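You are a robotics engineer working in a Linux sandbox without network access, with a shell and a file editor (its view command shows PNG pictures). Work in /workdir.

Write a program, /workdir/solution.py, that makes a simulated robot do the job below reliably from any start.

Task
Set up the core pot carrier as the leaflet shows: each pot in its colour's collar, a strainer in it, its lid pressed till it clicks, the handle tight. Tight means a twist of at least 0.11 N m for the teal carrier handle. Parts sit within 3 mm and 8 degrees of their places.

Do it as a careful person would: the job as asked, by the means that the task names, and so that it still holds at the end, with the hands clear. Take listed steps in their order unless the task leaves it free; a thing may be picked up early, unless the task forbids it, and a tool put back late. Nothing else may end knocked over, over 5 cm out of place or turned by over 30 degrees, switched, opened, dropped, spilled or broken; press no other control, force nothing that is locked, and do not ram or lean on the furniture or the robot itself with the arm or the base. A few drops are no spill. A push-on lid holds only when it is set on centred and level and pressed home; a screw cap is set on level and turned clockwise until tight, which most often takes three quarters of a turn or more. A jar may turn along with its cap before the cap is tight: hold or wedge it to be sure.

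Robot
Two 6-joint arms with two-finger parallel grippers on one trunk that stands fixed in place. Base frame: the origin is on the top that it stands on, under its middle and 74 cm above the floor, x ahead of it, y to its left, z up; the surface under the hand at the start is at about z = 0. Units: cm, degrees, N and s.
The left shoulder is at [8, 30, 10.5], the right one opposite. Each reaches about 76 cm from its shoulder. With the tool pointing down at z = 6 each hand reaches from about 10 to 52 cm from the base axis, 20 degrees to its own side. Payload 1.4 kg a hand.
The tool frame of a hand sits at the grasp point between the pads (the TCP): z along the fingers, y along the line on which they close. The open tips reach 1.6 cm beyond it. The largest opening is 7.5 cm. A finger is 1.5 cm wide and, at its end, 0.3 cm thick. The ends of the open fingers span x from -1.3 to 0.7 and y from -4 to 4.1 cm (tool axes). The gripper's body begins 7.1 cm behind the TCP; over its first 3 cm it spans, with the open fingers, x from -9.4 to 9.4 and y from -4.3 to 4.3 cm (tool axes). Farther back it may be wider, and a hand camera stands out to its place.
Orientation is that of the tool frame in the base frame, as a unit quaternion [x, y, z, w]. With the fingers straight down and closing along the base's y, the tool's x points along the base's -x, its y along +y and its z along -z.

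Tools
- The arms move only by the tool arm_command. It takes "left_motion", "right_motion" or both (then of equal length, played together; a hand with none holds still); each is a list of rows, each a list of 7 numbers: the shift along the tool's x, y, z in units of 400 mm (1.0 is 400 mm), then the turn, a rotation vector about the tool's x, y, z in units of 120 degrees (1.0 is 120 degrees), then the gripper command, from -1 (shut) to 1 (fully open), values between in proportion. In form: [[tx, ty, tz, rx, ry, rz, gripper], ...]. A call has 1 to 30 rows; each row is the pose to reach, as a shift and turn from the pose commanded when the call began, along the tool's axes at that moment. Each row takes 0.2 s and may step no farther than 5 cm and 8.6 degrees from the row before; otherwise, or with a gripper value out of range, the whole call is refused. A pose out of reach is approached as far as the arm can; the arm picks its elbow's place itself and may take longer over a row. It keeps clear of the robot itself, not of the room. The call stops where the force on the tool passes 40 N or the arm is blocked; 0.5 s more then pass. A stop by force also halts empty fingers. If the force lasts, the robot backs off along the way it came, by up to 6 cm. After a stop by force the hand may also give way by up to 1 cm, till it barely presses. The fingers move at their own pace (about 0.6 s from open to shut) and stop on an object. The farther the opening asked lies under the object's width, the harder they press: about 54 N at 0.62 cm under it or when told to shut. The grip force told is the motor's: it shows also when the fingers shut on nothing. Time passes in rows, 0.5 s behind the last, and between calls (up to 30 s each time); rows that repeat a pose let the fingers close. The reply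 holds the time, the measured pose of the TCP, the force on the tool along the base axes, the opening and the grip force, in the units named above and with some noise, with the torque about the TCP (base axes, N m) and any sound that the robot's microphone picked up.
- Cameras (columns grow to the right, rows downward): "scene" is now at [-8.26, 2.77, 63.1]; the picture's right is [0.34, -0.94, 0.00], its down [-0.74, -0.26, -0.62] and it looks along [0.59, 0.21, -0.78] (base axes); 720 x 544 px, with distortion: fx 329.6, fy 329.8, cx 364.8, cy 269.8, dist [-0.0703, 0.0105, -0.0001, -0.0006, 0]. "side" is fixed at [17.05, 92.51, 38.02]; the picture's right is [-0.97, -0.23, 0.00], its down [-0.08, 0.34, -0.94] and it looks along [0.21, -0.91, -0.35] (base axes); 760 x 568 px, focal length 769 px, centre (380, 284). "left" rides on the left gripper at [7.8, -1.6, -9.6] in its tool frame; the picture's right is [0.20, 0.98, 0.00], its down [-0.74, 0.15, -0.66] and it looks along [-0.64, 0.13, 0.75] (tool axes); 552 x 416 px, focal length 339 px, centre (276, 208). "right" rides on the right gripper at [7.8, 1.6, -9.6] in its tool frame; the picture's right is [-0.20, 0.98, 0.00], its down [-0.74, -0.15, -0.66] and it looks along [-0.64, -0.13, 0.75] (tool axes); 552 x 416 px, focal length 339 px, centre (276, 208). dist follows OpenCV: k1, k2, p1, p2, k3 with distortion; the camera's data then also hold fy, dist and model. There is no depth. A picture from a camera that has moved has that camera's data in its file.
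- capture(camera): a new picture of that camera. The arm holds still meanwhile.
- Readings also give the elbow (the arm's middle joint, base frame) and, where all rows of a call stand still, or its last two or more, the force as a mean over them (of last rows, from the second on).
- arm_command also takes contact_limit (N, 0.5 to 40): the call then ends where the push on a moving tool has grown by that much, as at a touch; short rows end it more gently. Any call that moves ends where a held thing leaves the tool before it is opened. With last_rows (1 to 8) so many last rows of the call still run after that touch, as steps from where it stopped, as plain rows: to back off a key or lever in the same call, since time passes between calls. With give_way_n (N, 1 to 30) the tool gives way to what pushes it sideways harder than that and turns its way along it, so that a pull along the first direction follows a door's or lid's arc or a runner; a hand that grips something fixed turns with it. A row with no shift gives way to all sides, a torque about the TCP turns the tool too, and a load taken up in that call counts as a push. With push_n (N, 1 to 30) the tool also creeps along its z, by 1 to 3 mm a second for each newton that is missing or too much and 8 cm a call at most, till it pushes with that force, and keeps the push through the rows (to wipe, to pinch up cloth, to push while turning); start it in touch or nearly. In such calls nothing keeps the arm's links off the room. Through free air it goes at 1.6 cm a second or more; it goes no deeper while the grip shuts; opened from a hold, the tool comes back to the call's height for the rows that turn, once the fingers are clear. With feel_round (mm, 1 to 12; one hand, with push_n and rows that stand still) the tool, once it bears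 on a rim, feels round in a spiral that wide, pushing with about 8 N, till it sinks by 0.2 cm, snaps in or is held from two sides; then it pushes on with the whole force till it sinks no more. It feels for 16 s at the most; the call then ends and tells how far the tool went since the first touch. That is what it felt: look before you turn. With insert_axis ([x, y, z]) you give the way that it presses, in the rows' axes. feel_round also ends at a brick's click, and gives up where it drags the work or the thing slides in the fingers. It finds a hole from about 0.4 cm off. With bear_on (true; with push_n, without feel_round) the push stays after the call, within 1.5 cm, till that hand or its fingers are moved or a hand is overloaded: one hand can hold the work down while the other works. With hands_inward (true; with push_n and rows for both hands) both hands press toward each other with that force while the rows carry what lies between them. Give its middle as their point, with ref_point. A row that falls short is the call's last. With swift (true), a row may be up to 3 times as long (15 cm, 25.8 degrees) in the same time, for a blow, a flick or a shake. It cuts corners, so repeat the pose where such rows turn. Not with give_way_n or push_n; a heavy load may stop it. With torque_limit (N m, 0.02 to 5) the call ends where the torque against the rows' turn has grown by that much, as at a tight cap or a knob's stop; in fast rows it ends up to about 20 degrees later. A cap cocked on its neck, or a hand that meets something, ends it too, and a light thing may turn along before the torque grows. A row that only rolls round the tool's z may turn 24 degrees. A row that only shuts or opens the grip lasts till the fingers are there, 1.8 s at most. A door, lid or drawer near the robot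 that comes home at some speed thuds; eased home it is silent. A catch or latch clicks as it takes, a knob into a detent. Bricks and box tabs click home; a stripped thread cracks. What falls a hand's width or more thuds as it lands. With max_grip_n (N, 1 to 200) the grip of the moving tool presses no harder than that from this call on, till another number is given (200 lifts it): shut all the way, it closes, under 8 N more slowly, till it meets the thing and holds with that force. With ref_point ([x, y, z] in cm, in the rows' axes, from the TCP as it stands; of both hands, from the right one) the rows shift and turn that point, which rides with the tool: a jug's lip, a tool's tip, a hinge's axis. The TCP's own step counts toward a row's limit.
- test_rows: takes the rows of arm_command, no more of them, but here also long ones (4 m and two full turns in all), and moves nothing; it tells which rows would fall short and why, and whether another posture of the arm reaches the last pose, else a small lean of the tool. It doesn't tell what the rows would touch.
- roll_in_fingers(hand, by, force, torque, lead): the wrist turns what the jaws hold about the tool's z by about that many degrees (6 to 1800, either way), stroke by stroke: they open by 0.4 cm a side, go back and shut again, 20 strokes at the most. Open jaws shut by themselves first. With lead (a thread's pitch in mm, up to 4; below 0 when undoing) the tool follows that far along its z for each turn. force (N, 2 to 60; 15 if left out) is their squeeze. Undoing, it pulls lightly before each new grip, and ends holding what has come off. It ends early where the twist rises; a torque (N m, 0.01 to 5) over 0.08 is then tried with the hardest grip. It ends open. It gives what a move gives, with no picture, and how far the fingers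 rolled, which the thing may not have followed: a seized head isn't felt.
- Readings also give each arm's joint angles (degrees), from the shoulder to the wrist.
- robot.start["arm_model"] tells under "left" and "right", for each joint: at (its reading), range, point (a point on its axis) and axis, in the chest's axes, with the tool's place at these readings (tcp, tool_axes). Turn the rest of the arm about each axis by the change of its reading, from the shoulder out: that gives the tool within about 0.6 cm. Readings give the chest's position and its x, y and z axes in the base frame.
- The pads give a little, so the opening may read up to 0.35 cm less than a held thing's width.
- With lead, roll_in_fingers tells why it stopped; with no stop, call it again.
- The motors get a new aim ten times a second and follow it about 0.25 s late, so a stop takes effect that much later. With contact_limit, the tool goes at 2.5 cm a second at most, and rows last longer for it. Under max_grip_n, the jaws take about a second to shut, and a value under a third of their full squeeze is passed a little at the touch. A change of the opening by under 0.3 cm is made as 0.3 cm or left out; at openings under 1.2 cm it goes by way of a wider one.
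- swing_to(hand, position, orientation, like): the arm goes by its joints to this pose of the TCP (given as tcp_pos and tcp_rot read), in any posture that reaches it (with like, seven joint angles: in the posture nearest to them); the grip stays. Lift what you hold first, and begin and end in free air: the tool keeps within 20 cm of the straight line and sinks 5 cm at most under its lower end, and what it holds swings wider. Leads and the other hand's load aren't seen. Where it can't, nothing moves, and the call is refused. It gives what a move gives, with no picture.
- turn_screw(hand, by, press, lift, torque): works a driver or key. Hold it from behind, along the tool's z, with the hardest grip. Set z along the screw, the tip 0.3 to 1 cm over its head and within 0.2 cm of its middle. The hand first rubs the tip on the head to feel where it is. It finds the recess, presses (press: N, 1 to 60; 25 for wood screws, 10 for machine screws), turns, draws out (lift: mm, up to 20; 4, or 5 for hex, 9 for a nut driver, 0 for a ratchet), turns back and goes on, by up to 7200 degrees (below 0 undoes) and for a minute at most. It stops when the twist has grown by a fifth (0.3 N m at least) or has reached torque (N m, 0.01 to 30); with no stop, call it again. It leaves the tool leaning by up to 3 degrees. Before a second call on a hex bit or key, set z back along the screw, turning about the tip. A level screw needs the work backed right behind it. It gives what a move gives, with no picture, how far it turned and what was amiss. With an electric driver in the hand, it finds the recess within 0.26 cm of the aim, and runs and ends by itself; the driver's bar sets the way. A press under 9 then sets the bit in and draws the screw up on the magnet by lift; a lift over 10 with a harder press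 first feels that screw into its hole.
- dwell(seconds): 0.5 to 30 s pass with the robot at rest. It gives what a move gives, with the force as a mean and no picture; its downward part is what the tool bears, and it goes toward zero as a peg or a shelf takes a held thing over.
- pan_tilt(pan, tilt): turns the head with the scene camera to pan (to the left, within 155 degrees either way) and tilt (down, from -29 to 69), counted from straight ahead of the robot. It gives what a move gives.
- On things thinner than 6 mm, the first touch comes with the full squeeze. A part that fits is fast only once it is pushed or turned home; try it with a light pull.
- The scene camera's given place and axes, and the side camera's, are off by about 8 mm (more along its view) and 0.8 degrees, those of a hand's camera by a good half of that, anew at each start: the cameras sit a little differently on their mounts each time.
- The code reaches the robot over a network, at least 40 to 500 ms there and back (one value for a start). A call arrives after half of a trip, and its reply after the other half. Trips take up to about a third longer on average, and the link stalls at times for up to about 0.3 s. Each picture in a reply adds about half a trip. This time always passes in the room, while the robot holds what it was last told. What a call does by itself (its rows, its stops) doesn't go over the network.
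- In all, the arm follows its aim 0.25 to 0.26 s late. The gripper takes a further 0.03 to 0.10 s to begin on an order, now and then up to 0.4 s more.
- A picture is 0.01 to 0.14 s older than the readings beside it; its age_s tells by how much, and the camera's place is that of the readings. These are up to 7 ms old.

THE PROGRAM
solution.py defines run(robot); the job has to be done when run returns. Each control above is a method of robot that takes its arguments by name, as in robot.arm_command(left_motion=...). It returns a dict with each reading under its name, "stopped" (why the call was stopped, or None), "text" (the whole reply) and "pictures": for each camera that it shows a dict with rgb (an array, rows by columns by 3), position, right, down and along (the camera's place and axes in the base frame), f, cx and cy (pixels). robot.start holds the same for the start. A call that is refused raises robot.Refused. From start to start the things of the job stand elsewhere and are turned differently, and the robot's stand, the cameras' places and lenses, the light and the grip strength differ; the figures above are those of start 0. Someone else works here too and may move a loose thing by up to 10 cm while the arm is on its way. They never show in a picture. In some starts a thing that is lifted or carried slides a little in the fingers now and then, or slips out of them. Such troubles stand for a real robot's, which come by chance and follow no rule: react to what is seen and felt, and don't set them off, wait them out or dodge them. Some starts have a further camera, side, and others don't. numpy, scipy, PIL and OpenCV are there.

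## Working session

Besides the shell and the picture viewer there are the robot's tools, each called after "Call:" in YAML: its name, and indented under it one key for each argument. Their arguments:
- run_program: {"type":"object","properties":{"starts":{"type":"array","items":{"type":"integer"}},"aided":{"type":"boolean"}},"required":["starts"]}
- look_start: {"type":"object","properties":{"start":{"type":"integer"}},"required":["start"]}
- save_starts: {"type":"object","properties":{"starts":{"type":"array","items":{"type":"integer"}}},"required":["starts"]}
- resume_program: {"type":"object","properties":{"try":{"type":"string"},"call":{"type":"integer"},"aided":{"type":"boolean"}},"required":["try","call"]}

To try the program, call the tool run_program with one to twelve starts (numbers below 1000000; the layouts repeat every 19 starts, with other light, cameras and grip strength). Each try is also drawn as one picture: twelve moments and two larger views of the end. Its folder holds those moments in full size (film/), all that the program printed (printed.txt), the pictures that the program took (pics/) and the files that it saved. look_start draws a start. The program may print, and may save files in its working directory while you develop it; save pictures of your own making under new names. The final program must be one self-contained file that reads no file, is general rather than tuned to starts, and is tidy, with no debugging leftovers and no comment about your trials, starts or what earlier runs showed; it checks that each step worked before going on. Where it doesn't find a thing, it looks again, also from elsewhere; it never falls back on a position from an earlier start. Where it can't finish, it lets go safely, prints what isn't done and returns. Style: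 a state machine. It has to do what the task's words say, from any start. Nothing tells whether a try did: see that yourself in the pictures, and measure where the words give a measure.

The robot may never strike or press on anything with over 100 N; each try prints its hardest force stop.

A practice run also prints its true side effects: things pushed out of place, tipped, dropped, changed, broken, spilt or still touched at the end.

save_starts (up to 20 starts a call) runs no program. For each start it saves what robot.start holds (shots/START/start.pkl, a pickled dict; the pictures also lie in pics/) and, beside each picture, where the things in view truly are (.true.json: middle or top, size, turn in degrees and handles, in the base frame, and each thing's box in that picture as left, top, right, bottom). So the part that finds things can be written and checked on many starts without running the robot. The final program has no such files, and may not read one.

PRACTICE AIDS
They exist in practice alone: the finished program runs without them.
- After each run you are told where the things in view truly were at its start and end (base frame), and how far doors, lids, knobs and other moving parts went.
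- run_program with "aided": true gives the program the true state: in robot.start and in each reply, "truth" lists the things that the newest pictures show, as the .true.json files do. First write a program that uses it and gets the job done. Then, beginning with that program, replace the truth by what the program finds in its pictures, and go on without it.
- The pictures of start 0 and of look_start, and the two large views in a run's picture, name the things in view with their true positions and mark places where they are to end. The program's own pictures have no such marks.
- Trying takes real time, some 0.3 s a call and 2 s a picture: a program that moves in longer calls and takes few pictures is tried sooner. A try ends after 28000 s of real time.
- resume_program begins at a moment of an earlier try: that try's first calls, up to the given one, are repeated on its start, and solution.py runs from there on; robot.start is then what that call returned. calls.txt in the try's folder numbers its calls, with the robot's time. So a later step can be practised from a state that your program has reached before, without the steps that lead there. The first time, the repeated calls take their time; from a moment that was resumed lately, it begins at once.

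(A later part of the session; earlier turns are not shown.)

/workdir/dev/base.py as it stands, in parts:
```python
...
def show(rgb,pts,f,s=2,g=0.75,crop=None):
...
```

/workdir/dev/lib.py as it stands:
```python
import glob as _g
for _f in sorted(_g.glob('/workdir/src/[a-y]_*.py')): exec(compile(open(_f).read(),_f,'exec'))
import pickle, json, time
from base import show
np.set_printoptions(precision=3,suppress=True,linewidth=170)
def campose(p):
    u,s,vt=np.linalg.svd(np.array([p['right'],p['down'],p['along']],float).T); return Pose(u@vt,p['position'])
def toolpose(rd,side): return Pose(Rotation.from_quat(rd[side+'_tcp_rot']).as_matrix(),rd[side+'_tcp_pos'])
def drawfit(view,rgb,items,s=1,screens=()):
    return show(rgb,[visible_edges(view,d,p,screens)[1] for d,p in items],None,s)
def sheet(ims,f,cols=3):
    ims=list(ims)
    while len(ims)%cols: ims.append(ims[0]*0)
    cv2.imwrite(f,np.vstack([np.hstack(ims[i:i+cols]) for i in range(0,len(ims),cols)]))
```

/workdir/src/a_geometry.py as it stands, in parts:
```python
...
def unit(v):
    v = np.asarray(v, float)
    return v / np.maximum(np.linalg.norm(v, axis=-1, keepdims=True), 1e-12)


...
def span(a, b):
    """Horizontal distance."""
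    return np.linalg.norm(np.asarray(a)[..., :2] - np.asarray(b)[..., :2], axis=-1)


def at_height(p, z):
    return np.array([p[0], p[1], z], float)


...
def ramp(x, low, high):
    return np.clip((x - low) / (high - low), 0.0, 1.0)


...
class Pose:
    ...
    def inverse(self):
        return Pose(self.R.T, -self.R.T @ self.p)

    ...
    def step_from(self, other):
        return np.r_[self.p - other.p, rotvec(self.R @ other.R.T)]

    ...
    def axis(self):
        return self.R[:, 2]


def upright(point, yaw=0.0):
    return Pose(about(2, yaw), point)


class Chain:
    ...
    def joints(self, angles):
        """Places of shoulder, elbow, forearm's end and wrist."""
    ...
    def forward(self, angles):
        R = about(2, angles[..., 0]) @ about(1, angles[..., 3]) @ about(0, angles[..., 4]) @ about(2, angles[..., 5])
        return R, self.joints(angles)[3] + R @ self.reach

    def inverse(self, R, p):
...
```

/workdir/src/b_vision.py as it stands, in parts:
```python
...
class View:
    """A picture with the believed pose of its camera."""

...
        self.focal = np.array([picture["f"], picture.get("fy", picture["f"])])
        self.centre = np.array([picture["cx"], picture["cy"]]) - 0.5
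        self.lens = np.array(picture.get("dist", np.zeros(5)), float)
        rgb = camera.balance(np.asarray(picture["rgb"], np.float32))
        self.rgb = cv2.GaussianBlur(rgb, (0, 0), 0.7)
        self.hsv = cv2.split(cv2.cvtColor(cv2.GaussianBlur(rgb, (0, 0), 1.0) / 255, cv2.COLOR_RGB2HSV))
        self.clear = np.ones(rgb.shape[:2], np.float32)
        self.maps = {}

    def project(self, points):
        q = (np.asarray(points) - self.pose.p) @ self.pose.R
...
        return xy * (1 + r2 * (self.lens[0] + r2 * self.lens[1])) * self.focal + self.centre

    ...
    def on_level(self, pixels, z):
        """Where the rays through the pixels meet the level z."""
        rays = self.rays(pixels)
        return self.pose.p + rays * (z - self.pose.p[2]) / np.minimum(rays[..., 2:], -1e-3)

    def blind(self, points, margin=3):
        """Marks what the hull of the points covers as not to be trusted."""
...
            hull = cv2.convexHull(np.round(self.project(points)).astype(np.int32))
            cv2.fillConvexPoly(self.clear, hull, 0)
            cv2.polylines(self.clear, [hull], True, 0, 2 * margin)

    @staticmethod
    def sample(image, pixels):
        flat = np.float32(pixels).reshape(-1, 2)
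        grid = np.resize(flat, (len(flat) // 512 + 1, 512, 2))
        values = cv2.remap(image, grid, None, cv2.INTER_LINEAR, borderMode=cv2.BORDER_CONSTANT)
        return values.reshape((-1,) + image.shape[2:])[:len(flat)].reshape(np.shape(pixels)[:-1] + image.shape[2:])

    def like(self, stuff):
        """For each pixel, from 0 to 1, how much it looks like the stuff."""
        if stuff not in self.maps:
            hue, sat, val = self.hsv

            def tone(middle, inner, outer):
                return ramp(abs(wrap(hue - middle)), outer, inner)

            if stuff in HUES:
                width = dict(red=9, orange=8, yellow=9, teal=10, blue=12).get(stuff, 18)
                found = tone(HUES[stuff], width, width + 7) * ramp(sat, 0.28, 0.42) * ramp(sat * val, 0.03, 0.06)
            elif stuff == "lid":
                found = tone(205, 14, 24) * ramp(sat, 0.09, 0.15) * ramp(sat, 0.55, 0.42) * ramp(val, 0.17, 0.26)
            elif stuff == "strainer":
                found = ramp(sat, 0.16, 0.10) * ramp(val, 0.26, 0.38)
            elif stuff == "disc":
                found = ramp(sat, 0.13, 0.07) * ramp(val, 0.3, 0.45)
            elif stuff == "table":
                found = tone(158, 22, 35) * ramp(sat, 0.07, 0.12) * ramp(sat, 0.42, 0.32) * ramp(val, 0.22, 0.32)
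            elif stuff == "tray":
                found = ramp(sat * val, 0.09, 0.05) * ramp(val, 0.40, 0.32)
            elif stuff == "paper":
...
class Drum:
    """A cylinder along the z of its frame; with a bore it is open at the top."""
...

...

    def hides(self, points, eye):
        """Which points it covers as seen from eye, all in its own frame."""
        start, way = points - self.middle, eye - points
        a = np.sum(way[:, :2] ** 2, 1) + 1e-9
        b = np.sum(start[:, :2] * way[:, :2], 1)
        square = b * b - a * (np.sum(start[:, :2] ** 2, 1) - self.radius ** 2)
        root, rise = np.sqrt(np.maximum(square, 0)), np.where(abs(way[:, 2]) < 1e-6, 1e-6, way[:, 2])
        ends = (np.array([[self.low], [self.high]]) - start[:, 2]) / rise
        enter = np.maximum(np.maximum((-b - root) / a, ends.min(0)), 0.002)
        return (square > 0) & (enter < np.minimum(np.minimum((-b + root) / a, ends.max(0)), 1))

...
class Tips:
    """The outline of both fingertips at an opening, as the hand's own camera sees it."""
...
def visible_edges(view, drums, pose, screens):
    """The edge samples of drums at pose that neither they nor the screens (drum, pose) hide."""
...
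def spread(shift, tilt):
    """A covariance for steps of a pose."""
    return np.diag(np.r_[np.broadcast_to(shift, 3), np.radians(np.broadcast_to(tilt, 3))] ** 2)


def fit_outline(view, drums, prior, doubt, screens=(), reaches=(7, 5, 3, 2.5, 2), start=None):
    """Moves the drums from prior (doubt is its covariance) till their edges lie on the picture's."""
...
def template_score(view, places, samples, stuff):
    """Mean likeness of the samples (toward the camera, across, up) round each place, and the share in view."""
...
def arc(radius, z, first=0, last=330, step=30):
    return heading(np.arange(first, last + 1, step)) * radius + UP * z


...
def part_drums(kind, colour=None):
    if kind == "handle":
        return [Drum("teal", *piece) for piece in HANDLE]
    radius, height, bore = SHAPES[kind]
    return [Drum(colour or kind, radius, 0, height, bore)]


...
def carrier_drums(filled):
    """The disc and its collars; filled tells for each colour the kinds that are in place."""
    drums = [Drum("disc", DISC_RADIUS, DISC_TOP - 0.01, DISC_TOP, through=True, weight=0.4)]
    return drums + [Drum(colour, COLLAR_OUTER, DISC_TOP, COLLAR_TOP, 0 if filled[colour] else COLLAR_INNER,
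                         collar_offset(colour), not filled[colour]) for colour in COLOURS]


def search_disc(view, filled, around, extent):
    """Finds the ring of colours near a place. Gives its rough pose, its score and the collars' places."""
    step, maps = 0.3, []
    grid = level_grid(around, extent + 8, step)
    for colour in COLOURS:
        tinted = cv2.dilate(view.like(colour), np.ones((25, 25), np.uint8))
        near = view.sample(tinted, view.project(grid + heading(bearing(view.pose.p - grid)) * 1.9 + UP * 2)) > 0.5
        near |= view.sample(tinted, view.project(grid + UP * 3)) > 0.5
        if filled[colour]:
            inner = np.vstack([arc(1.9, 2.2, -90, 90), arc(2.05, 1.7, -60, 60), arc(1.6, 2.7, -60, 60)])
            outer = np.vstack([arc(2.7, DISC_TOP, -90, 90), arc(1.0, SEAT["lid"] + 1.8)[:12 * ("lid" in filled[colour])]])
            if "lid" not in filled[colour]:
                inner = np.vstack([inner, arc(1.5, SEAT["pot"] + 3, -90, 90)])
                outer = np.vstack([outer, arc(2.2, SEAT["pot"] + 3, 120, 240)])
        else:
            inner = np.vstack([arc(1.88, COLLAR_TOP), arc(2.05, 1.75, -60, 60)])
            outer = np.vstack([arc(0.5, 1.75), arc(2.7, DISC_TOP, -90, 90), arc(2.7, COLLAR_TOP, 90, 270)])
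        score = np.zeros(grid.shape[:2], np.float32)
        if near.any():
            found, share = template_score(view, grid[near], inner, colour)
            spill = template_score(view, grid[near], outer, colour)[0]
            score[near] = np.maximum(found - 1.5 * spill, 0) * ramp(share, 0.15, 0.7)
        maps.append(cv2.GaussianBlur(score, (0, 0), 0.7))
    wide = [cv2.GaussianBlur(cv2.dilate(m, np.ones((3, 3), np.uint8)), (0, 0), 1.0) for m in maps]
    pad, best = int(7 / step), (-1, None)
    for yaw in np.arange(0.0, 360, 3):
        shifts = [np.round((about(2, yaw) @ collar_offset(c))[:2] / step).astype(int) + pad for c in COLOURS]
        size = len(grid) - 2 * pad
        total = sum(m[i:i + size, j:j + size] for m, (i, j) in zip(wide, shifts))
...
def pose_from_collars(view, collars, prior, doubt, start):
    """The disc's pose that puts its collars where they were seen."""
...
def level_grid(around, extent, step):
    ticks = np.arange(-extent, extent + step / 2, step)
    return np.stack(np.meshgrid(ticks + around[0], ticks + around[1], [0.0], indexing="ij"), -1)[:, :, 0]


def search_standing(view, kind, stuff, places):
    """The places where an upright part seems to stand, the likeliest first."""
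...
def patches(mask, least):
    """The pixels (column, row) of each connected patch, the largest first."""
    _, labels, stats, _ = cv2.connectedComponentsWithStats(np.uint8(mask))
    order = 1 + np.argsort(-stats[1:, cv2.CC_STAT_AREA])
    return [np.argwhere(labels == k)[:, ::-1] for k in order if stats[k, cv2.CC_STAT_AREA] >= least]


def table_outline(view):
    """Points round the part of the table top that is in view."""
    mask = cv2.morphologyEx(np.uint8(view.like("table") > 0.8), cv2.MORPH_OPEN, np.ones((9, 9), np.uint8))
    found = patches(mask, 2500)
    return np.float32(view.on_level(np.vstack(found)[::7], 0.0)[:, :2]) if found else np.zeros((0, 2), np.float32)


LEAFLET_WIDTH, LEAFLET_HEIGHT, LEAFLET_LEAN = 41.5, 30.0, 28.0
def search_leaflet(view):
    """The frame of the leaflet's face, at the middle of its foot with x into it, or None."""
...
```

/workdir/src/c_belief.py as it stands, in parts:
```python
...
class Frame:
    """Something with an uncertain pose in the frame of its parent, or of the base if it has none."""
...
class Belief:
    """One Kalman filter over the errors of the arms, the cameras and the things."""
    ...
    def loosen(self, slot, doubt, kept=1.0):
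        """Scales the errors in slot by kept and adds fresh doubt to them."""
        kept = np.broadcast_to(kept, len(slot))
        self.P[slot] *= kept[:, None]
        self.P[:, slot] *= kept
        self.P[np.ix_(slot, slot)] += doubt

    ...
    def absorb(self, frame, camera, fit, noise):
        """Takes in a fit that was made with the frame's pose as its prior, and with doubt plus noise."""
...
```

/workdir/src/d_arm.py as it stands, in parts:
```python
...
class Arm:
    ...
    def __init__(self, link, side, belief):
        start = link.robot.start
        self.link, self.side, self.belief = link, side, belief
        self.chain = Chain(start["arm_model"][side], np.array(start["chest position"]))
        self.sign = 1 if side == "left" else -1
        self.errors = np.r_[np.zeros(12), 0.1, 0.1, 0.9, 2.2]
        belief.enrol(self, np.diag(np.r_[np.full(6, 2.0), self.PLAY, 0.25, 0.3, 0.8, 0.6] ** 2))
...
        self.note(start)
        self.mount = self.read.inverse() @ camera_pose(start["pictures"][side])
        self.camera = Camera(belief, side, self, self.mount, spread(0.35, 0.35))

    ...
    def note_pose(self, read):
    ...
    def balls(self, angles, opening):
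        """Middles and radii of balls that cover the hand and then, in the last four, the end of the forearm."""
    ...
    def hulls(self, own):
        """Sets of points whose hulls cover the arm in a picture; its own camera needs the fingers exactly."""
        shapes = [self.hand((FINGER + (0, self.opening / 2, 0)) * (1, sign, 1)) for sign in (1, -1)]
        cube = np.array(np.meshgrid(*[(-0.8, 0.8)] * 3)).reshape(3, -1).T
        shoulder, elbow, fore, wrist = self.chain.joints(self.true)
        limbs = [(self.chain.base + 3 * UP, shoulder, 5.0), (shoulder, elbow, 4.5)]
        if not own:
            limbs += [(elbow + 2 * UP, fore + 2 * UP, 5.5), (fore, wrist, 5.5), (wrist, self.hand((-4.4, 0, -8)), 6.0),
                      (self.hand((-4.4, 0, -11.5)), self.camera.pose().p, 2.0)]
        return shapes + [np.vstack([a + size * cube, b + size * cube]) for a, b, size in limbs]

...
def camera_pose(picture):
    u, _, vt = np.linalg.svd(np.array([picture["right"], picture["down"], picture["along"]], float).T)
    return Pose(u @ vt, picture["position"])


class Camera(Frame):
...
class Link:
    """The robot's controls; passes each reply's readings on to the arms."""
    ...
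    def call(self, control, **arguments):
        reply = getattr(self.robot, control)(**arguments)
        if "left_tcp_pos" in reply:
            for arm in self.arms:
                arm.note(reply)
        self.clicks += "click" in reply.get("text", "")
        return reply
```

View /workdir/tmp/a.png

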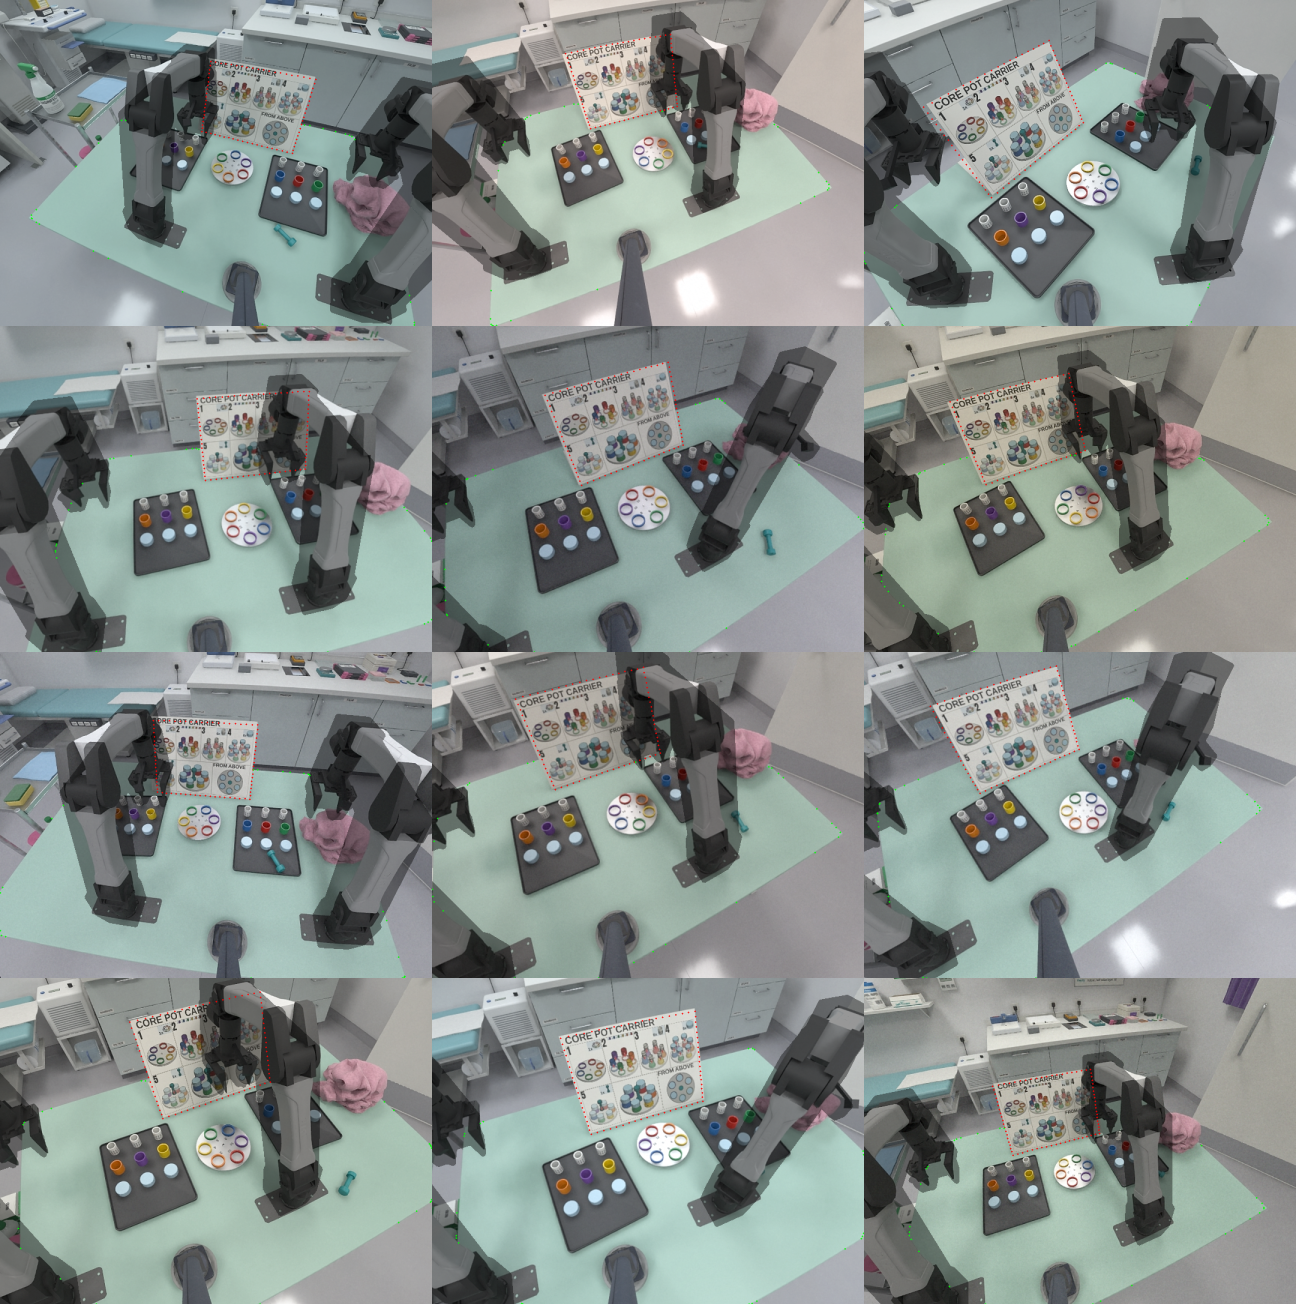

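```bash
cd /workdir && python - <<'E'
s=open('src/b_vision.py').read()
s=s.replace('''    def __init__(self, picture, pose, balance):
        self.pose = pose
''','''    def __init__(self, picture, camera):
        self.camera, self.pose = camera, camera.pose()
''').replace("rgb = balance(np.asarray","rgb = camera.balance(np.asarray")
s=s.replace('''        xy = np.clip(q[..., :2] / np.maximum(q[..., 2:], 0.1), -2, 2)
        r2 = np.sum(xy * xy, -1, keepdims=True)
''','''        xy = np.clip(q[..., :2] / np.maximum(q[..., 2:], 0.1), -50, 50)
        r2 = np.minimum(np.sum(xy * xy, -1, keepdims=True), 3)
''')
s=s.replace('''        hull = cv2.convexHull(np.round(self.project(points)).astype(np.int32))
        cv2.fillConvexPoly(self.clear, hull, 0)
        cv2.polylines(self.clear, [hull], True, 0, 2 * margin)
''','''        depth = (points - self.pose.p) @ self.pose.axis - 1.0
        front, back = points[depth > 0], points[depth <= 0, None]
        if len(front):
            share = depth[depth > 0] / (depth[depth > 0] - depth[depth <= 0, None])
            points = np.vstack([front, *(front + share[..., None] * (back - front))])
            hull = cv2.convexHull(np.round(self.project(points)).astype(np.int32))
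            cv2.fillConvexPoly(self.clear, hull, 0)
            cv2.polylines(self.clear, [hull], True, 0, 2 * margin)
''')
s=s.replace('''    def hides(self, points, eye):''','''    def distance(self, points):
        out = span(points, self.middle) - self.radius
        up = np.maximum(points[..., 2] - self.high, self.low - points[..., 2])
        return np.hypot(np.maximum(out, 0), np.maximum(up, 0)) + np.minimum(np.maximum(out, up), 0)

    def hides(self, points, eye):''')
open('src/b_vision.py','w').write(s)
s=open('src/d_arm.py').read()
s=s.replace("limbs += [(elbow, fore, 4.5),","limbs += [(elbow + 2 * UP, fore + 2 * UP, 5.5),")
open('src/d_arm.py','w').write(s)
E
cat > src/e_bench.py <<'E'
# ---------------------------------------------------------------------------------------------- the bench

FIXED = spread(1e-3, 1e-3)
ANYWHERE = spread((3, 3, 0.01), 0.02)
MAP_STEP = 0.4


class Thing(Frame):
    """The disc or a part. Its parent is the arm that holds it, the disc once it is seated, or nothing."""

    def __init__(self, belief, kind, colour=None):
        super().__init__(belief, None, upright(np.zeros(3)), FIXED)
        self.belief, self.kind, self.colour = belief, kind, colour
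        self.drums = [] if kind == "disc" else part_drums(kind, colour)
        self.known = self.fast = False
        self.berth, self.failures = None, 0

    def __str__(self):
        return " ".join(word for word in (self.colour or self.berth, self.kind) if word)

    def put(self, parent, local, doubt):
        self.parent, self.local, self.known = parent, local, True
        self.belief.loosen(self.slot, doubt, 0.0)

    @property
    def loose(self):
        return self.known and self.parent is None

    @property
    def standing(self):
        return self.pose().axis[2] > 0.9

    @property
    def radius(self):
        return max(drum.radius for drum in self.drums)

    @property
    def height(self):
        return max(drum.high for drum in self.drums)

    def middle(self):
        return self.pose()((0, 0, self.height / 2))


class Bench:
    """What is known of the table and of the things on it, and the ways to learn more from pictures."""

    def __init__(self, robot):
        self.belief = Belief()
        self.link = Link(robot, self.belief)
        self.arms = self.link.arms
        self.head = Frame(self.belief, None, camera_pose(robot.start["pictures"]["scene"]), FIXED)
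        self.scene = Camera(self.belief, "scene", self.head, upright(np.zeros(3)), spread(0.7, 0.7))
        self.disc = Thing(self.belief, "disc")
        self.parts = [Thing(self.belief, kind, colour if kind == "pot" else None) for kind in SHAPES for colour in COLOURS]
        self.parts.append(Thing(self.belief, "handle"))
        self.leaflet = self.cloth = None
        self.rim = np.zeros((0, 2), np.float32)
        self.grid = level_grid((25, 0), 90, MAP_STEP)
        self.bare = np.zeros(self.grid.shape[:2], bool)
        self.places = np.zeros((0, 3))
        self.refill()

    def seated(self, kind, colour):
        return next((part for part in self.parts if part.kind == kind and part.berth == colour), None)

    def filled(self):
        return {colour: [kind for kind in SHAPES if self.seated(kind, colour)] for colour in COLOURS}

    def refill(self):
        self.disc.drums = carrier_drums(self.filled())

    def view(self, picture, camera, fingers=False):
        if camera is self.scene:
            self.head.local = camera_pose(picture)
        else:
            camera.parent.note_pose(camera_pose(picture) @ camera.parent.mount.inverse())
        view = View(picture, camera)
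        if fingers:
            self.find_fingers(view, camera.parent)
        for arm in self.arms:
            for hull in arm.hulls(arm is camera.parent):
                view.blind(hull)
        return view

    def look(self, camera, fingers=False):
        return self.view(self.link.call("capture", camera=camera.name)["pictures"][camera.name], camera, fingers)

    def find_fingers(self, view, arm):
        """Learns from the fingertips how the camera sits on the hand."""
        noise = spread(0.03, 0.4)
        doubt = self.belief.doubt(arm, view.camera) + noise
        reaches = (20, 12, 7, 4, 3, 2) if np.trace(doubt[:3, :3]) > 0.05 else (5, 3, 2)
        fit = fit_outline(view, [Tips(arm.opening)], arm.pose(), doubt, reaches=reaches)
        if fit.support > 0.7:
            self.belief.absorb(arm, view.camera, fit, noise)
            view.pose = view.camera.pose()
            arm.fingers_seen += 1

    def noise(self, view, thing):
        """What one outline may be off by, however sharp it looks."""
        sight = thing.middle() - view.pose.p
        pixel = np.linalg.norm(sight) / view.focal[0]
        noise = spread(0.25 * pixel, 0.1 if thing is self.disc else 20 * pixel)
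        noise[:3, :3] += np.outer(sight, sight) * (0.3 * pixel / thing.radius) ** 2
        return noise

    def screens(self, view, thing):
        """The drums of other things that may stand between the camera and the thing."""
        sight, found = unit(thing.middle() - view.pose.p), []
        for other in self.parts + [self.disc]:
            if other.known and other is not thing:
                aside = np.linalg.norm(np.cross(other.middle() - view.pose.p, sight))
                if aside < thing.radius + other.radius + (thing.height + other.height) / 2:
                    found += [(drum, other.pose()) for drum in other.drums if not drum.through]
        return found

    def measure(self, view, thing, start=None):
        """Fits the thing's outline; the fit's surprise tells how far that is from what was believed."""
        doubt = self.belief.doubt(thing, view.camera) + self.noise(view, thing)
        pixels = np.sqrt(np.trace(doubt[:3, :3])) * view.focal[0] / np.linalg.norm(thing.middle() - view.pose.p)
        reaches = [reach for reach in (14, 9, 6) if reach < 2 * pixels + 3 and not (start and reach > 6)] + [4, 3, 2]
        fit = fit_outline(view, thing.drums, thing.pose(), doubt, self.screens(view, thing), reaches, start)
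        step = fit.pose.step_from(thing.pose())
        fit.surprise = step @ np.linalg.solve(doubt, step)
        return fit

    def confirm(self, view, thing, start=None, least=0.5):
        """Measures the thing and takes the result in, if it is sound."""
        fit = self.measure(view, thing, start)
        if fit.support < least or fit.hits < 14 or fit.surprise > 30:
            return False
        self.belief.absorb(thing, view.camera, fit, self.noise(view, thing))
        view.pose = view.camera.pose()
        return True

    def in_view(self, view, thing):
        """The share of the thing that the picture shows, were it where it is believed to be."""
        pose = thing.pose()
        points = np.vstack([pose(arc(drum.radius, z, step=45) + drum.middle) for drum in thing.drums
                            for z in (drum.high, (drum.low + drum.high) / 2)])
        shown = (view.sample(view.clear, view.project(points)) > 0.99) & ((points - view.pose.p) @ view.pose.axis > 3)
        if shown.any():
            for drum, place in self.screens(view, thing):
                shown &= ~drum.hides(place.inverse()(points), place.inverse()(view.pose.p))
        return shown.mean()

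    def ground(self, view, place, radius):
        """The height of what a part at the place rests on."""
        tray, table = (template_score(view, at_height(place, 0)[None], arc(radius + 0.8, 0.2), stuff)[0][0]
                       for stuff in ("tray", "table"))
        return TRAY_TOP if tray > table else 0.0

    def find_disc(self, view):
        disc = self.disc
        if disc.known and np.trace(self.belief.doubt(disc, view.camera)[:3, :3]) < 0.5 and self.confirm(view, disc):
            return True
        around, extent = (disc.pose().p, 14) if disc.known else ((35, 0), 40)
        rough, score, collars = search_disc(view, self.filled(), around, extent)
        if score < 1.5 or len(collars) < 3:
            return False
        before = disc.known, disc.local, self.belief.P.copy()
        for moved in (False, True)[not disc.known:]:
            if moved:
                disc.put(None, rough, spread((3, 3, 0.01), (0.01, 0.01, 15)))
            doubt = self.belief.doubt(disc, view.camera) + self.noise(view, disc)
            if self.confirm(view, disc, pose_from_collars(view, collars, disc.pose(), doubt, rough)):
                return True
        disc.known, disc.local, self.belief.P = before
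        return False

    def open_places(self, but=None):
        """The places on the table where nothing else is known to be."""
        places = self.places
        for other in self.parts + [self.disc]:
            if other.loose and other is not but:
                places = places[span(places, other.middle()) > other.radius + 0.8]
        return places

    def settle(self, view, part, place):
        """Tries whether the part stands at the place."""
        part.put(None, upright(at_height(place, self.ground(view, place, part.radius))), ANYWHERE)
        part.known = self.confirm(view, part, part.pose(), 0.55)
        return part.known

    def find_standing(self, view, part):
        """Looks for a part that is believed to stand in view. It is forgotten if it is clearly gone."""
        shown = self.in_view(view, part)
        if shown < 0.4:
            return False
        if np.trace(self.belief.doubt(part, view.camera)[:3, :3]) < 0.3 and self.confirm(view, part, least=0.6):
            return True
        was = part.pose().p
        places = self.open_places(part)
        for place in search_standing(view, part.kind, part.drums[0].stuff, places[span(places, was) < 3])[:1]:
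            if self.confirm(view, part, upright(at_height(place, was[2]))) or (shown > 0.7 and self.settle(view, part, place)):
                return True
        part.known &= bool(shown < 0.8)
        return False

    def discover(self, view):
        """Looks all over the picture for the parts whose places aren't known."""
        missing = [part for part in self.parts if not part.known]
        for kind, stuff in dict.fromkeys((part.kind, part.drums[0].stuff) for part in missing):
            wanted = [part for part in missing if part.drums[0].stuff == stuff]
            for place in search_standing(view, kind, stuff, self.open_places()) if kind in SHAPES else ():
                if wanted and self.settle(view, wanted[0], place):
                    wanted.pop(0)

    def sweep(self, view):
        """Updates all loose things from the picture."""
        if not self.disc.known or self.in_view(view, self.disc) > 0.5:
            self.find_disc(view)
        loose = [part for part in self.parts if part.loose and part.kind in SHAPES]
        for part in sorted(loose, key=lambda part: np.linalg.norm(part.middle() - view.pose.p)):
            self.find_standing(view, part)
        self.discover(view)

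    def chart(self, view):
        """Notes the table, its bare places and the large obstacles from a picture of the scene camera."""
        rim = np.vstack([self.rim, table_outline(view)])
        if len(rim) > 2:
            self.rim = cv2.convexHull(rim)[:, 0]
        self.leaflet = search_leaflet(view) or self.leaflet
        self.bare |= view.sample(view.like("table") * view.clear, view.project(self.grid)) > 0.8
        usable = self.over_table(self.grid) > 0
        usable &= np.min([span(self.grid, arm.chain.base) for arm in self.arms], 0) < 70
        if self.leaflet:
            behind = self.leaflet.inverse()(self.grid)
            usable &= (behind[..., 0] < -0.5) | (abs(behind[..., 1]) > LEAFLET_WIDTH / 2 + 1 + 0.5 * behind[..., 0])
        self.places = self.grid[usable]
        for pixels in patches(view.like("cloth") * view.clear > 0.5, 900)[:3]:
            middle = view.on_level(pixels.mean(0), 4.0)
            radius = np.sqrt(len(pixels) / np.pi) * np.linalg.norm(middle - view.pose.p) / view.focal[0]
            if self.over_table(middle) > -4 and (self.cloth is None or radius > self.cloth[1]):
                self.cloth = middle, radius

    def over_table(self, points):
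        """How far inside the table's edge the points are."""
        if len(self.rim) < 3:
            return np.zeros(np.shape(points)[:-1])
        edges = unit(np.roll(self.rim, -1, 0) - self.rim)
        inward = np.stack([-edges[:, 1], edges[:, 0]], 1)
        return (points[..., :2] @ inward.T - np.sum(self.rim * inward, 1)).min(-1)

    def clearance(self, arm, angles, opening, ignore=()):
        """For each set of joint angles, the least gap between the arm, with what it holds, and all else."""
        points, radii = arm.balls(angles, opening)
        shoulder, elbow = (joint[:, None] for joint in arm.chain.joints(angles)[:2])
        along = np.clip(np.sum((points - shoulder) * (elbow - shoulder), -1) / arm.chain.links[0] ** 2, 0, 1)
        own = np.linalg.norm(points - shoulder - along[..., None] * (elbow - shoulder), axis=-1) - 4.0 - radii
        gap = np.minimum(own[:, :-3].min(1), 2 * (points[..., 2] - radii).min(1))
        if arm.held and arm.held not in ignore:
            R, p = arm.chain.forward(angles)
            ring = arm.held.local(np.vstack([arc(arm.held.radius, z, step=45) for z in (0, arm.held.height)]))
            points = np.concatenate([points, ring @ np.swapaxes(R, 1, 2) + p[:, None]], 1)
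            radii = np.r_[radii, np.zeros(len(ring))]
            gap = np.minimum(gap, points[:, -len(ring):, 2].min(1) - 1.2)
        gaps = [Drum(None, radius, 0, height, middle=middle).distance(points) for middle, radius, height in
                [(one.chain.base, 4.6, 11) for one in self.arms] + [((-6, 0), 6.5, 80)]]
        if self.disc.known:
            gaps.append(Drum(None, DISC_RADIUS, 0, 1.8, middle=self.disc.pose().p).distance(points))
        for part in self.parts:
            if part.known and part not in ignore and part is not arm.held:
                local = part.pose().inverse()(points)
                gaps += [drum.distance(local) for drum in part.drums]
        if self.leaflet:
            beyond = abs(self.leaflet.inverse()(points) - (8, 0, LEAFLET_HEIGHT / 2 - 5))
            beyond -= (8, LEAFLET_WIDTH / 2 + 0.5, LEAFLET_HEIGHT / 2 + 5)
            gaps.append(np.linalg.norm(np.maximum(beyond, 0), axis=-1) + np.minimum(beyond.max(-1), 0) - 0.7)
        if self.cloth:
            gaps.append(np.linalg.norm(points - self.cloth[0], axis=-1) - self.cloth[1])
        return np.minimum(gap, (np.min(gaps, 0) - radii).min(1))
E
sed -i 's/self.angles, self.grip, self.held = None, 1.0, None/self.angles, self.grip, self.held, self.fingers_seen = None, 1.0, None, 0/' src/d_arm.py
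cd dev && cat > t7.py <<'E'
from lib import *
import sys
ims=[]
def truth(i,cam):
    T=json.load(open(f'../shots/{i}/pics/000_{cam}.true.json')); return T
print(str(truth(0,'scene'))[:400])
for i in range(19):
    d=pickle.load(open(f'../shots/{i}/start.pkl','rb')); p=d['pictures']['scene']
    class Rb: start=d
    B=Bench(Rb); t=time.time(); v=B.view(p,B.scene); B.chart(v); t1=time.time(); B.sweep(v); t2=time.time()
    kn=[q for q in B.parts if q.known]
    print(i,'t %.1f %.1f'%(t1-t,t2-t1),B.disc.known,B.disc.pose().p,{k:sum(q.kind==k for q in kn) for k in SHAPES},B.cloth and (B.cloth[0].round(0),round(B.cloth[1],1)),B.scene.local.p,' '.join('%.2f'%B.measure(v,q).support for q in kn))
    im=show(np.uint8(p['rgb']*(0.5+0.5*v.clear[...,None])),[visible_edges(v,q.drums,q.pose(),())[1][::5] for q in kn+[B.disc]],None,2,crop=(120,130,620,380)); ims.append(cv2.resize(im,None,fx=.6,fy=.6,interpolation=cv2.INTER_AREA))
sheet(ims[:8],'../tmp/a.png',2)
E
python t7.py
```

```text
{'time_s': 0.0, 'things': [{'name': 'carrier disc', 'centre': [36.9, 13.8, 1.1], 'size': [16.4, 16.4, 2.2], 'yaw': 153.0, 'tilt': 0, 'foot_top_z': [0.0, 2.2], 'box': [351, 251, 422, 310]}, {'name': 'red core pot', 'centre': [37.8, -11.0, 1.9], 'size': [3.2, 3.2, 3.0], 'yaw': -90.0, 'tilt': 0, 'foot_top_z': [0.4, 3.4], 'box': [488, 292, 507, 311]}, {'name': 'white core strainer', 'centre': [44.5, -
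0 t 0.4 0.7 True [36.842 13.665  0.   ] {'pot': 5, 'strainer': 5, 'lid': 4} (array([ 36., -34.,   4.]), np.float64(10.7)) [ 0.067 -0.296 -0.263] 0.89 0.99 0.92 0.86 0.78 0.81 0.84 0.87 0.00 0.00 0.93 0.99 0.94 0.91
1 t 0.3 0.6 False [0. 0. 0.] {'pot': 4, 'strainer': 5, 'lid': 4} (array([ 33., -70.,   4.]), np.float64(10.0)) [ 0.028 -0.317 -0.74 ] 0.79 0.77 0.85 0.84 0.79 0.85 0.77 0.81 1.00 1.00 0.99 0.97 1.00
2 t 0.3 0.6 True [33.407 -8.506  0.   ] {'pot': 6, 'strainer': 6, 'lid': 5} None [ 0.    -0.718 -0.953] 0.92 0.96 0.98 0.92 0.90 0.82 1.00 0.86 0.92 1.00 0.77 0.76 0.93 0.93 0.95 0.98 1.00
3 t 0.3 0.6 True [ 30.107 -17.336   0.   ] {'pot': 4, 'strainer': 6, 'lid': 4} (array([ 33., -71.,   4.]), np.float64(9.8)) [ 0.01  -0.156 -0.085] 0.82 0.78 0.85 0.83 0.74 0.70 0.75 0.00 1.00 0.00 0.96 1.00 0.97 0.99
4 t 0.2 0.6 True [ 27.247 -20.783   0.   ] {'pot': 6, 'strainer': 6, 'lid': 5} None [-0.046 -0.458 -0.428] 0.87 0.84 0.78 0.84 0.93 0.76 0.77 0.81 0.74 0.74 0.74 0.73 0.95 0.99 0.97 1.00 0.96
5 t 0.3 0.6 True [ 29.046 -19.959   0.   ] {'pot': 4, 'strainer': 5, 'lid': 5} (array([ 34., -70.,   4.]), np.float64(9.1)) [-0.006 -0.644 -0.772] 0.92 0.89 0.94 0.89 0.93 0.95 0.88 0.92 0.95 0.96 0.99 0.97 1.00 0.65
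6 t 0.2 0.7 True [38.438 13.314  0.   ] {'pot': 5, 'strainer': 4, 'lid': 5} (array([ 36., -33.,   4.]), np.float64(8.9)) [ 0.008 -0.143  0.098] 0.89 0.86 0.92 0.87 0.90 0.80 0.82 0.81 0.82 0.96 0.94 0.98 0.95 1.00
7 t 0.3 0.5 False [0. 0. 0.] {'pot': 4, 'strainer': 6, 'lid': 5} (array([ 32., -68.,   4.]), np.float64(8.7)) [ 0.093 -0.636 -1.291] 0.81 0.81 0.89 0.86 0.82 0.81 0.80 0.77 0.81 0.56 0.95 0.91 0.95 1.00 0.57
8 t 0.3 0.5 False [0. 0. 0.] {'pot': 6, 'strainer': 6, 'lid': 5} None [-0.032 -0.423 -1.018] 0.88 0.78 0.79 0.81 0.87 0.79 0.75 0.78 0.74 0.71 0.73 0.80 0.97 0.95 0.97 0.98 0.96
9 t 0.2 0.6 True [ 26.523 -20.597   0.   ] {'pot': 3, 'strainer': 3, 'lid': 3} (array([ 29., -73.,   4.]), np.float64(11.7)) [-0.014 -0.279 -0.329] 0.99 0.99 0.93 0.94 0.99 0.99 0.97 0.99 0.96
10 t 0.2 0.6 True [ 29.948 -22.374   0.   ] {'pot': 6, 'strainer': 6, 'lid': 4} None [-0.003 -0.456 -0.294] 0.88 0.88 0.90 0.94 0.88 0.85 0.87 0.75 0.79 0.73 0.75 0.86 0.94 1.00 0.93 0.97
11 t 0.3 0.6 True [ 34.713 -15.403   0.   ] {'pot': 4, 'strainer': 5, 'lid': 4} (array([ 34., -70.,   4.]), np.float64(8.6)) [-0.033 -0.153 -0.103] 0.87 0.86 0.89 0.86 0.79 0.79 0.81 0.98 0.83 0.97 0.97 0.89 1.00
12 t 0.3 0.6 True [ 36.567 -14.523   0.   ] {'pot': 5, 'strainer': 5, 'lid': 4} (array([ 35., -72.,   4.]), np.float64(8.7)) [-0.069 -0.255 -0.081] 1.00 0.78 0.76 0.84 0.86 0.81 0.89 1.00 0.80 0.00 1.00 0.99 0.97 1.00
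13 t 0.3 0.6 True [40.784 -5.776  0.   ] {'pot': 6, 'strainer': 6, 'lid': 5} None [ 0.    -0.297 -0.287] 0.85 0.96 0.85 0.81 0.85 0.90 0.79 0.77 0.83 0.84 0.71 0.74 0.92 0.93 1.00 0.92 1.00
14 t 0.3 0.6 False [0. 0. 0.] {'pot': 4, 'strainer': 5, 'lid': 4} (array([ 34., -69.,   4.]), np.float64(8.3)) [-0.001 -0.432 -0.532] 0.83 0.78 0.86 0.84 0.80 0.74 0.78 0.76 0.95 0.95 0.93 0.90 0.98
15 t 0.3 0.6 True [40.662 15.039  0.   ] {'pot': 5, 'strainer': 5, 'lid': 4} (array([ 35., -32.,   4.]), np.float64(10.0)) [-0.038 -0.784 -1.653] 0.87 0.78 0.87 0.88 0.86 0.85 0.80 0.81 0.81 0.83 0.96 0.93 0.93 0.91
16 t 0.2 0.6 True [ 29.95  -16.241   0.   ] {'pot': 4, 'strainer': 5, 'lid': 4} (array([ 30., -70.,   4.]), np.float64(12.1)) [ 0.025 -0.253 -0.417] 0.79 0.81 0.85 0.87 0.83 0.75 0.00 0.81 0.74 0.96 0.94 0.90 0.97
17 t 0.3 0.7 True [38.207 -6.221  0.   ] {'pot': 6, 'strainer': 6, 'lid': 5} None [-0.004 -0.619 -0.627] 0.73 0.96 0.85 0.67 0.89 0.88 0.76 0.79 0.80 0.71 0.83 0.73 0.94 0.93 0.92 1.00 1.00
18 t 0.2 0.6 True [ 30.124 -22.362   0.   ] {'pot': 6, 'strainer': 6, 'lid': 6} (array([ 39., -61.,   4.]), np.float64(5.5)) [-0.047 -0.914 -1.244] 0.90 0.85 0.82 0.86 0.89 0.79 0.73 0.81 0.72 0.77 0.81 0.74 0.96 1.00 0.96 0.97 1.00 1.00
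```

View /workdir/tmp/a.png

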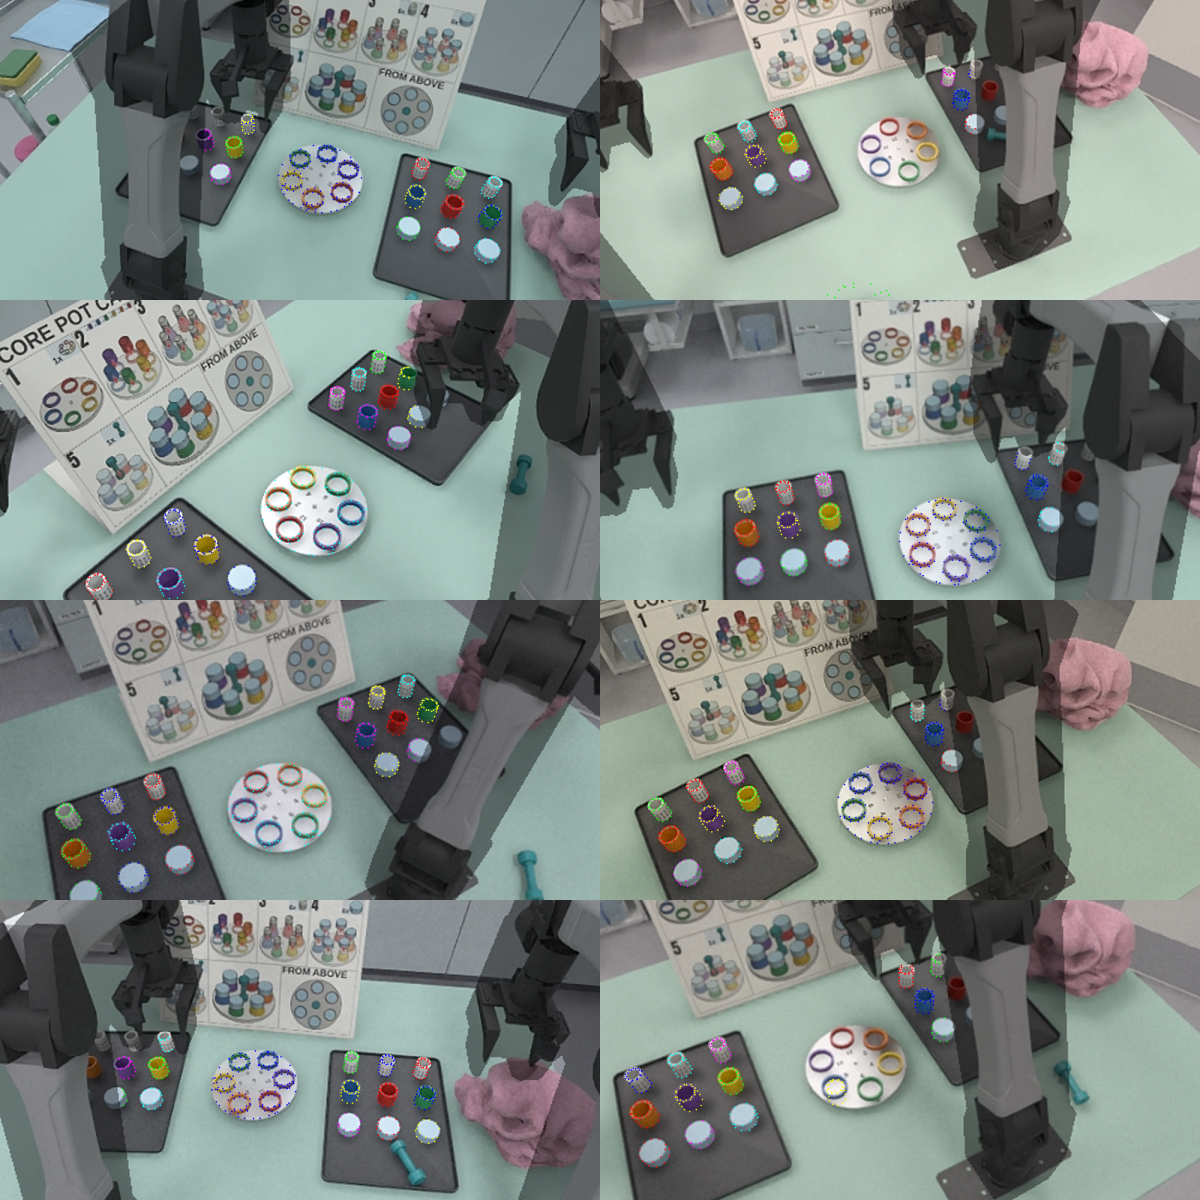

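```bash
cd /workdir/dev && cat > t8.py <<'E'
from lib import *
for i in (0,1,3,7,8,14,17):
    d=pickle.load(open(f'../shots/{i}/start.pkl','rb')); p=d['pictures']['scene']
    class Rb: start=d
    B=Bench(Rb); v=B.view(p,B.scene)
    r,s,c=search_disc(v,B.filled(),(35,0),40); print(i,r.p,round(s,2),list(c))
E
python t8.py
```

```text
0 [37.7 13.8  0. ] 2.62 ['red', 'orange', 'yellow', 'green', 'blue']
1 [ 29. -18.   0.] 2.0 ['orange', 'yellow']
3 [ 30.2 -17.4   0. ] 2.2 ['red', 'orange', 'yellow', 'green', 'blue']
7 [ 30.5 -17.7   0. ] 1.71 ['orange', 'yellow']
8 [ 21.5 -23.7   0. ] 1.05 ['orange', 'yellow']
14 [ 60.5 -14.1   0. ] 0.9 ['yellow']
17 [38.3 -6.   0. ] 2.1 ['red', 'orange', 'yellow', 'blue']
```

```bash
cd /workdir && python - <<'E'
s=open('src/b_vision.py').read()
s=s.replace('''                found = tone(HUES[stuff], width, width + 7) * ramp(sat, 0.28, 0.42) * ramp(sat * val, 0.03, 0.06)
''','''                found = tone(HUES[stuff], width, width + 7) * ramp(sat, 0.28, 0.42) * ramp(sat * val, 0.03, 0.06)
            elif stuff.startswith("faint "):
                found = tone(HUES[stuff[6:]], 10, 18) * ramp(sat, 0.10, 0.30) * ramp(sat * val, 0.03, 0.06)
''')
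s=s.replace('''    for colour in COLOURS:
        tinted = cv2.dilate(view.like(colour), np.ones((25, 25), np.uint8))''','''    for colour in COLOURS:
        stuff = "faint " + colour if np.linalg.norm(view.pose.p - at_height(around, 0)) > 40 else colour
        tinted = cv2.dilate(view.like(stuff), np.ones((25, 25), np.uint8))''')
s=s.replace("template_score(view, grid[near], inner, colour)","template_score(view, grid[near], inner, stuff)").replace("template_score(view, grid[near], outer, colour)","template_score(view, grid[near], outer, stuff)")
open('src/b_vision.py','w').write(s)
s=open('src/e_bench.py').read()
s=s.replace("(0.3 * pixel / thing.radius) ** 2","((1.2 if view.camera is self.scene else 0.4) * pixel / thing.radius) ** 2")
s=s.replace("part.known = self.confirm(view, part, part.pose(), 0.55)","part.known = self.in_view(view, part) > 0.5 and self.confirm(view, part, part.pose(), 0.6)")
s=s.replace('''            self.find_standing(view, part)
        self.discover(view)''','''            self.find_standing(view, part)
        if self.disc.known:
            self.discover(view)''')
open('src/e_bench.py','w').write(s)
E
cd dev; python t8.py; python t7.py | cut -c1-130
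```

```text
0 [37.7 13.8  0. ] 4.39 ['red', 'orange', 'yellow', 'green', 'blue', 'purple']
1 [ 29. -18.   0.] 3.8 ['red', 'orange', 'yellow', 'green', 'blue', 'purple']
3 [ 30.2 -17.4   0. ] 4.17 ['red', 'orange', 'yellow', 'green', 'blue', 'purple']
7 [ 30.5 -17.7   0. ] 3.33 ['red', 'orange', 'yellow', 'green', 'blue', 'purple']
8 [ 21.8 -23.7   0. ] 3.09 ['red', 'orange', 'yellow', 'blue', 'purple']
14 [ 30.2 -15.3   0. ] 2.56 ['red', 'orange', 'yellow', 'blue']
17 [38.3 -6.3  0. ] 4.05 ['red', 'orange', 'yellow', 'green', 'blue', 'purple']
{'time_s': 0.0, 'things': [{'name': 'carrier disc', 'centre': [36.9, 13.8, 1.1], 'size': [16.4, 16.4, 2.2], 'yaw': 153.0, 'tilt': 
0 t 0.3 0.7 True [37.077 13.77   0.   ] {'pot': 5, 'strainer': 4, 'lid': 4} (array([ 36., -34.,   4.]), np.float64(10.7)) [ 0.108 
1 t 0.2 0.6 True [ 29.813 -17.54    0.   ] {'pot': 4, 'strainer': 4, 'lid': 3} (array([ 33., -70.,   4.]), np.float64(10.0)) [-0.0
2 t 0.3 0.7 True [32.784 -8.329 -0.   ] {'pot': 6, 'strainer': 6, 'lid': 5} None [-0.016 -0.301 -0.324] 0.91 0.96 0.98 0.86 0.90 0
3 t 0.2 0.6 True [ 30.313 -17.367   0.   ] {'pot': 4, 'strainer': 5, 'lid': 4} (array([ 33., -71.,   4.]), np.float64(9.8)) [-0.01
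4 t 0.3 0.7 True [ 27.034 -20.693   0.   ] {'pot': 6, 'strainer': 6, 'lid': 5} None [-0.025 -0.272 -0.164] 0.87 0.85 0.78 0.85 0.9
5 t 0.2 0.6 True [ 28.567 -19.785  -0.   ] {'pot': 4, 'strainer': 4, 'lid': 5} (array([ 34., -70.,   4.]), np.float64(9.1)) [-0.05
6 t 0.2 0.6 True [39.104 13.501  0.   ] {'pot': 5, 'strainer': 4, 'lid': 4} (array([ 36., -33.,   4.]), np.float64(8.9)) [ 0.025 -
7 t 0.3 0.6 True [ 31.292 -17.761  -0.   ] {'pot': 4, 'strainer': 5, 'lid': 4} (array([ 32., -68.,   4.]), np.float64(8.7)) [-0.04
8 t 0.2 0.7 True [ 21.705 -23.922  -0.   ] {'pot': 6, 'strainer': 6, 'lid': 5} None [-0.047 -0.377 -0.385] 0.87 0.78 0.79 0.81 0.8
9 t 0.2 0.6 True [ 26.365 -20.544  -0.   ] {'pot': 3, 'strainer': 3, 'lid': 3} (array([ 29., -73.,   4.]), np.float64(11.7)) [-0.0
10 t 0.3 0.7 True [ 29.847 -22.3     0.   ] {'pot': 6, 'strainer': 6, 'lid': 4} None [-0.01  -0.289 -0.121] 0.89 0.88 0.90 0.96 0.
11 t 0.3 0.6 True [ 34.879 -15.413   0.   ] {'pot': 4, 'strainer': 5, 'lid': 4} (array([ 34., -70.,   4.]), np.float64(8.6)) [-0.0
12 t 0.3 0.6 True [ 36.689 -14.711   0.   ] {'pot': 4, 'strainer': 3, 'lid': 4} (array([ 35., -72.,   4.]), np.float64(8.7)) [-0.0
13 t 0.2 0.7 True [40.686 -5.73   0.   ] {'pot': 6, 'strainer': 6, 'lid': 5} None [ 0.002 -0.176 -0.097] 0.87 0.96 0.84 0.80 0.86 
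14 t 0.3 0.7 True [ 30.558 -15.014   0.   ] {'pot': 4, 'strainer': 4, 'lid': 4} (array([ 34., -69.,   4.]), np.float64(8.3)) [-0.0
15 t 0.2 0.7 True [39.41  14.689 -0.   ] {'pot': 5, 'strainer': 5, 'lid': 4} (array([ 35., -32.,   4.]), np.float64(10.0)) [ 0.006
16 t 0.3 0.6 True [ 29.985 -16.26    0.   ] {'pot': 4, 'strainer': 4, 'lid': 3} (array([ 30., -70.,   4.]), np.float64(12.1)) [-0.
17 t 0.2 0.7 True [37.782 -6.228 -0.   ] {'pot': 6, 'strainer': 6, 'lid': 4} None [ 0.005 -0.329 -0.218] 0.73 0.96 0.86 0.75 0.79 
18 t 0.3 0.7 True [ 29.322 -22.     -0.   ] {'pot': 6, 'strainer': 6, 'lid': 6} (array([ 39., -61.,   4.]), np.float64(5.5)) [-0.0
```

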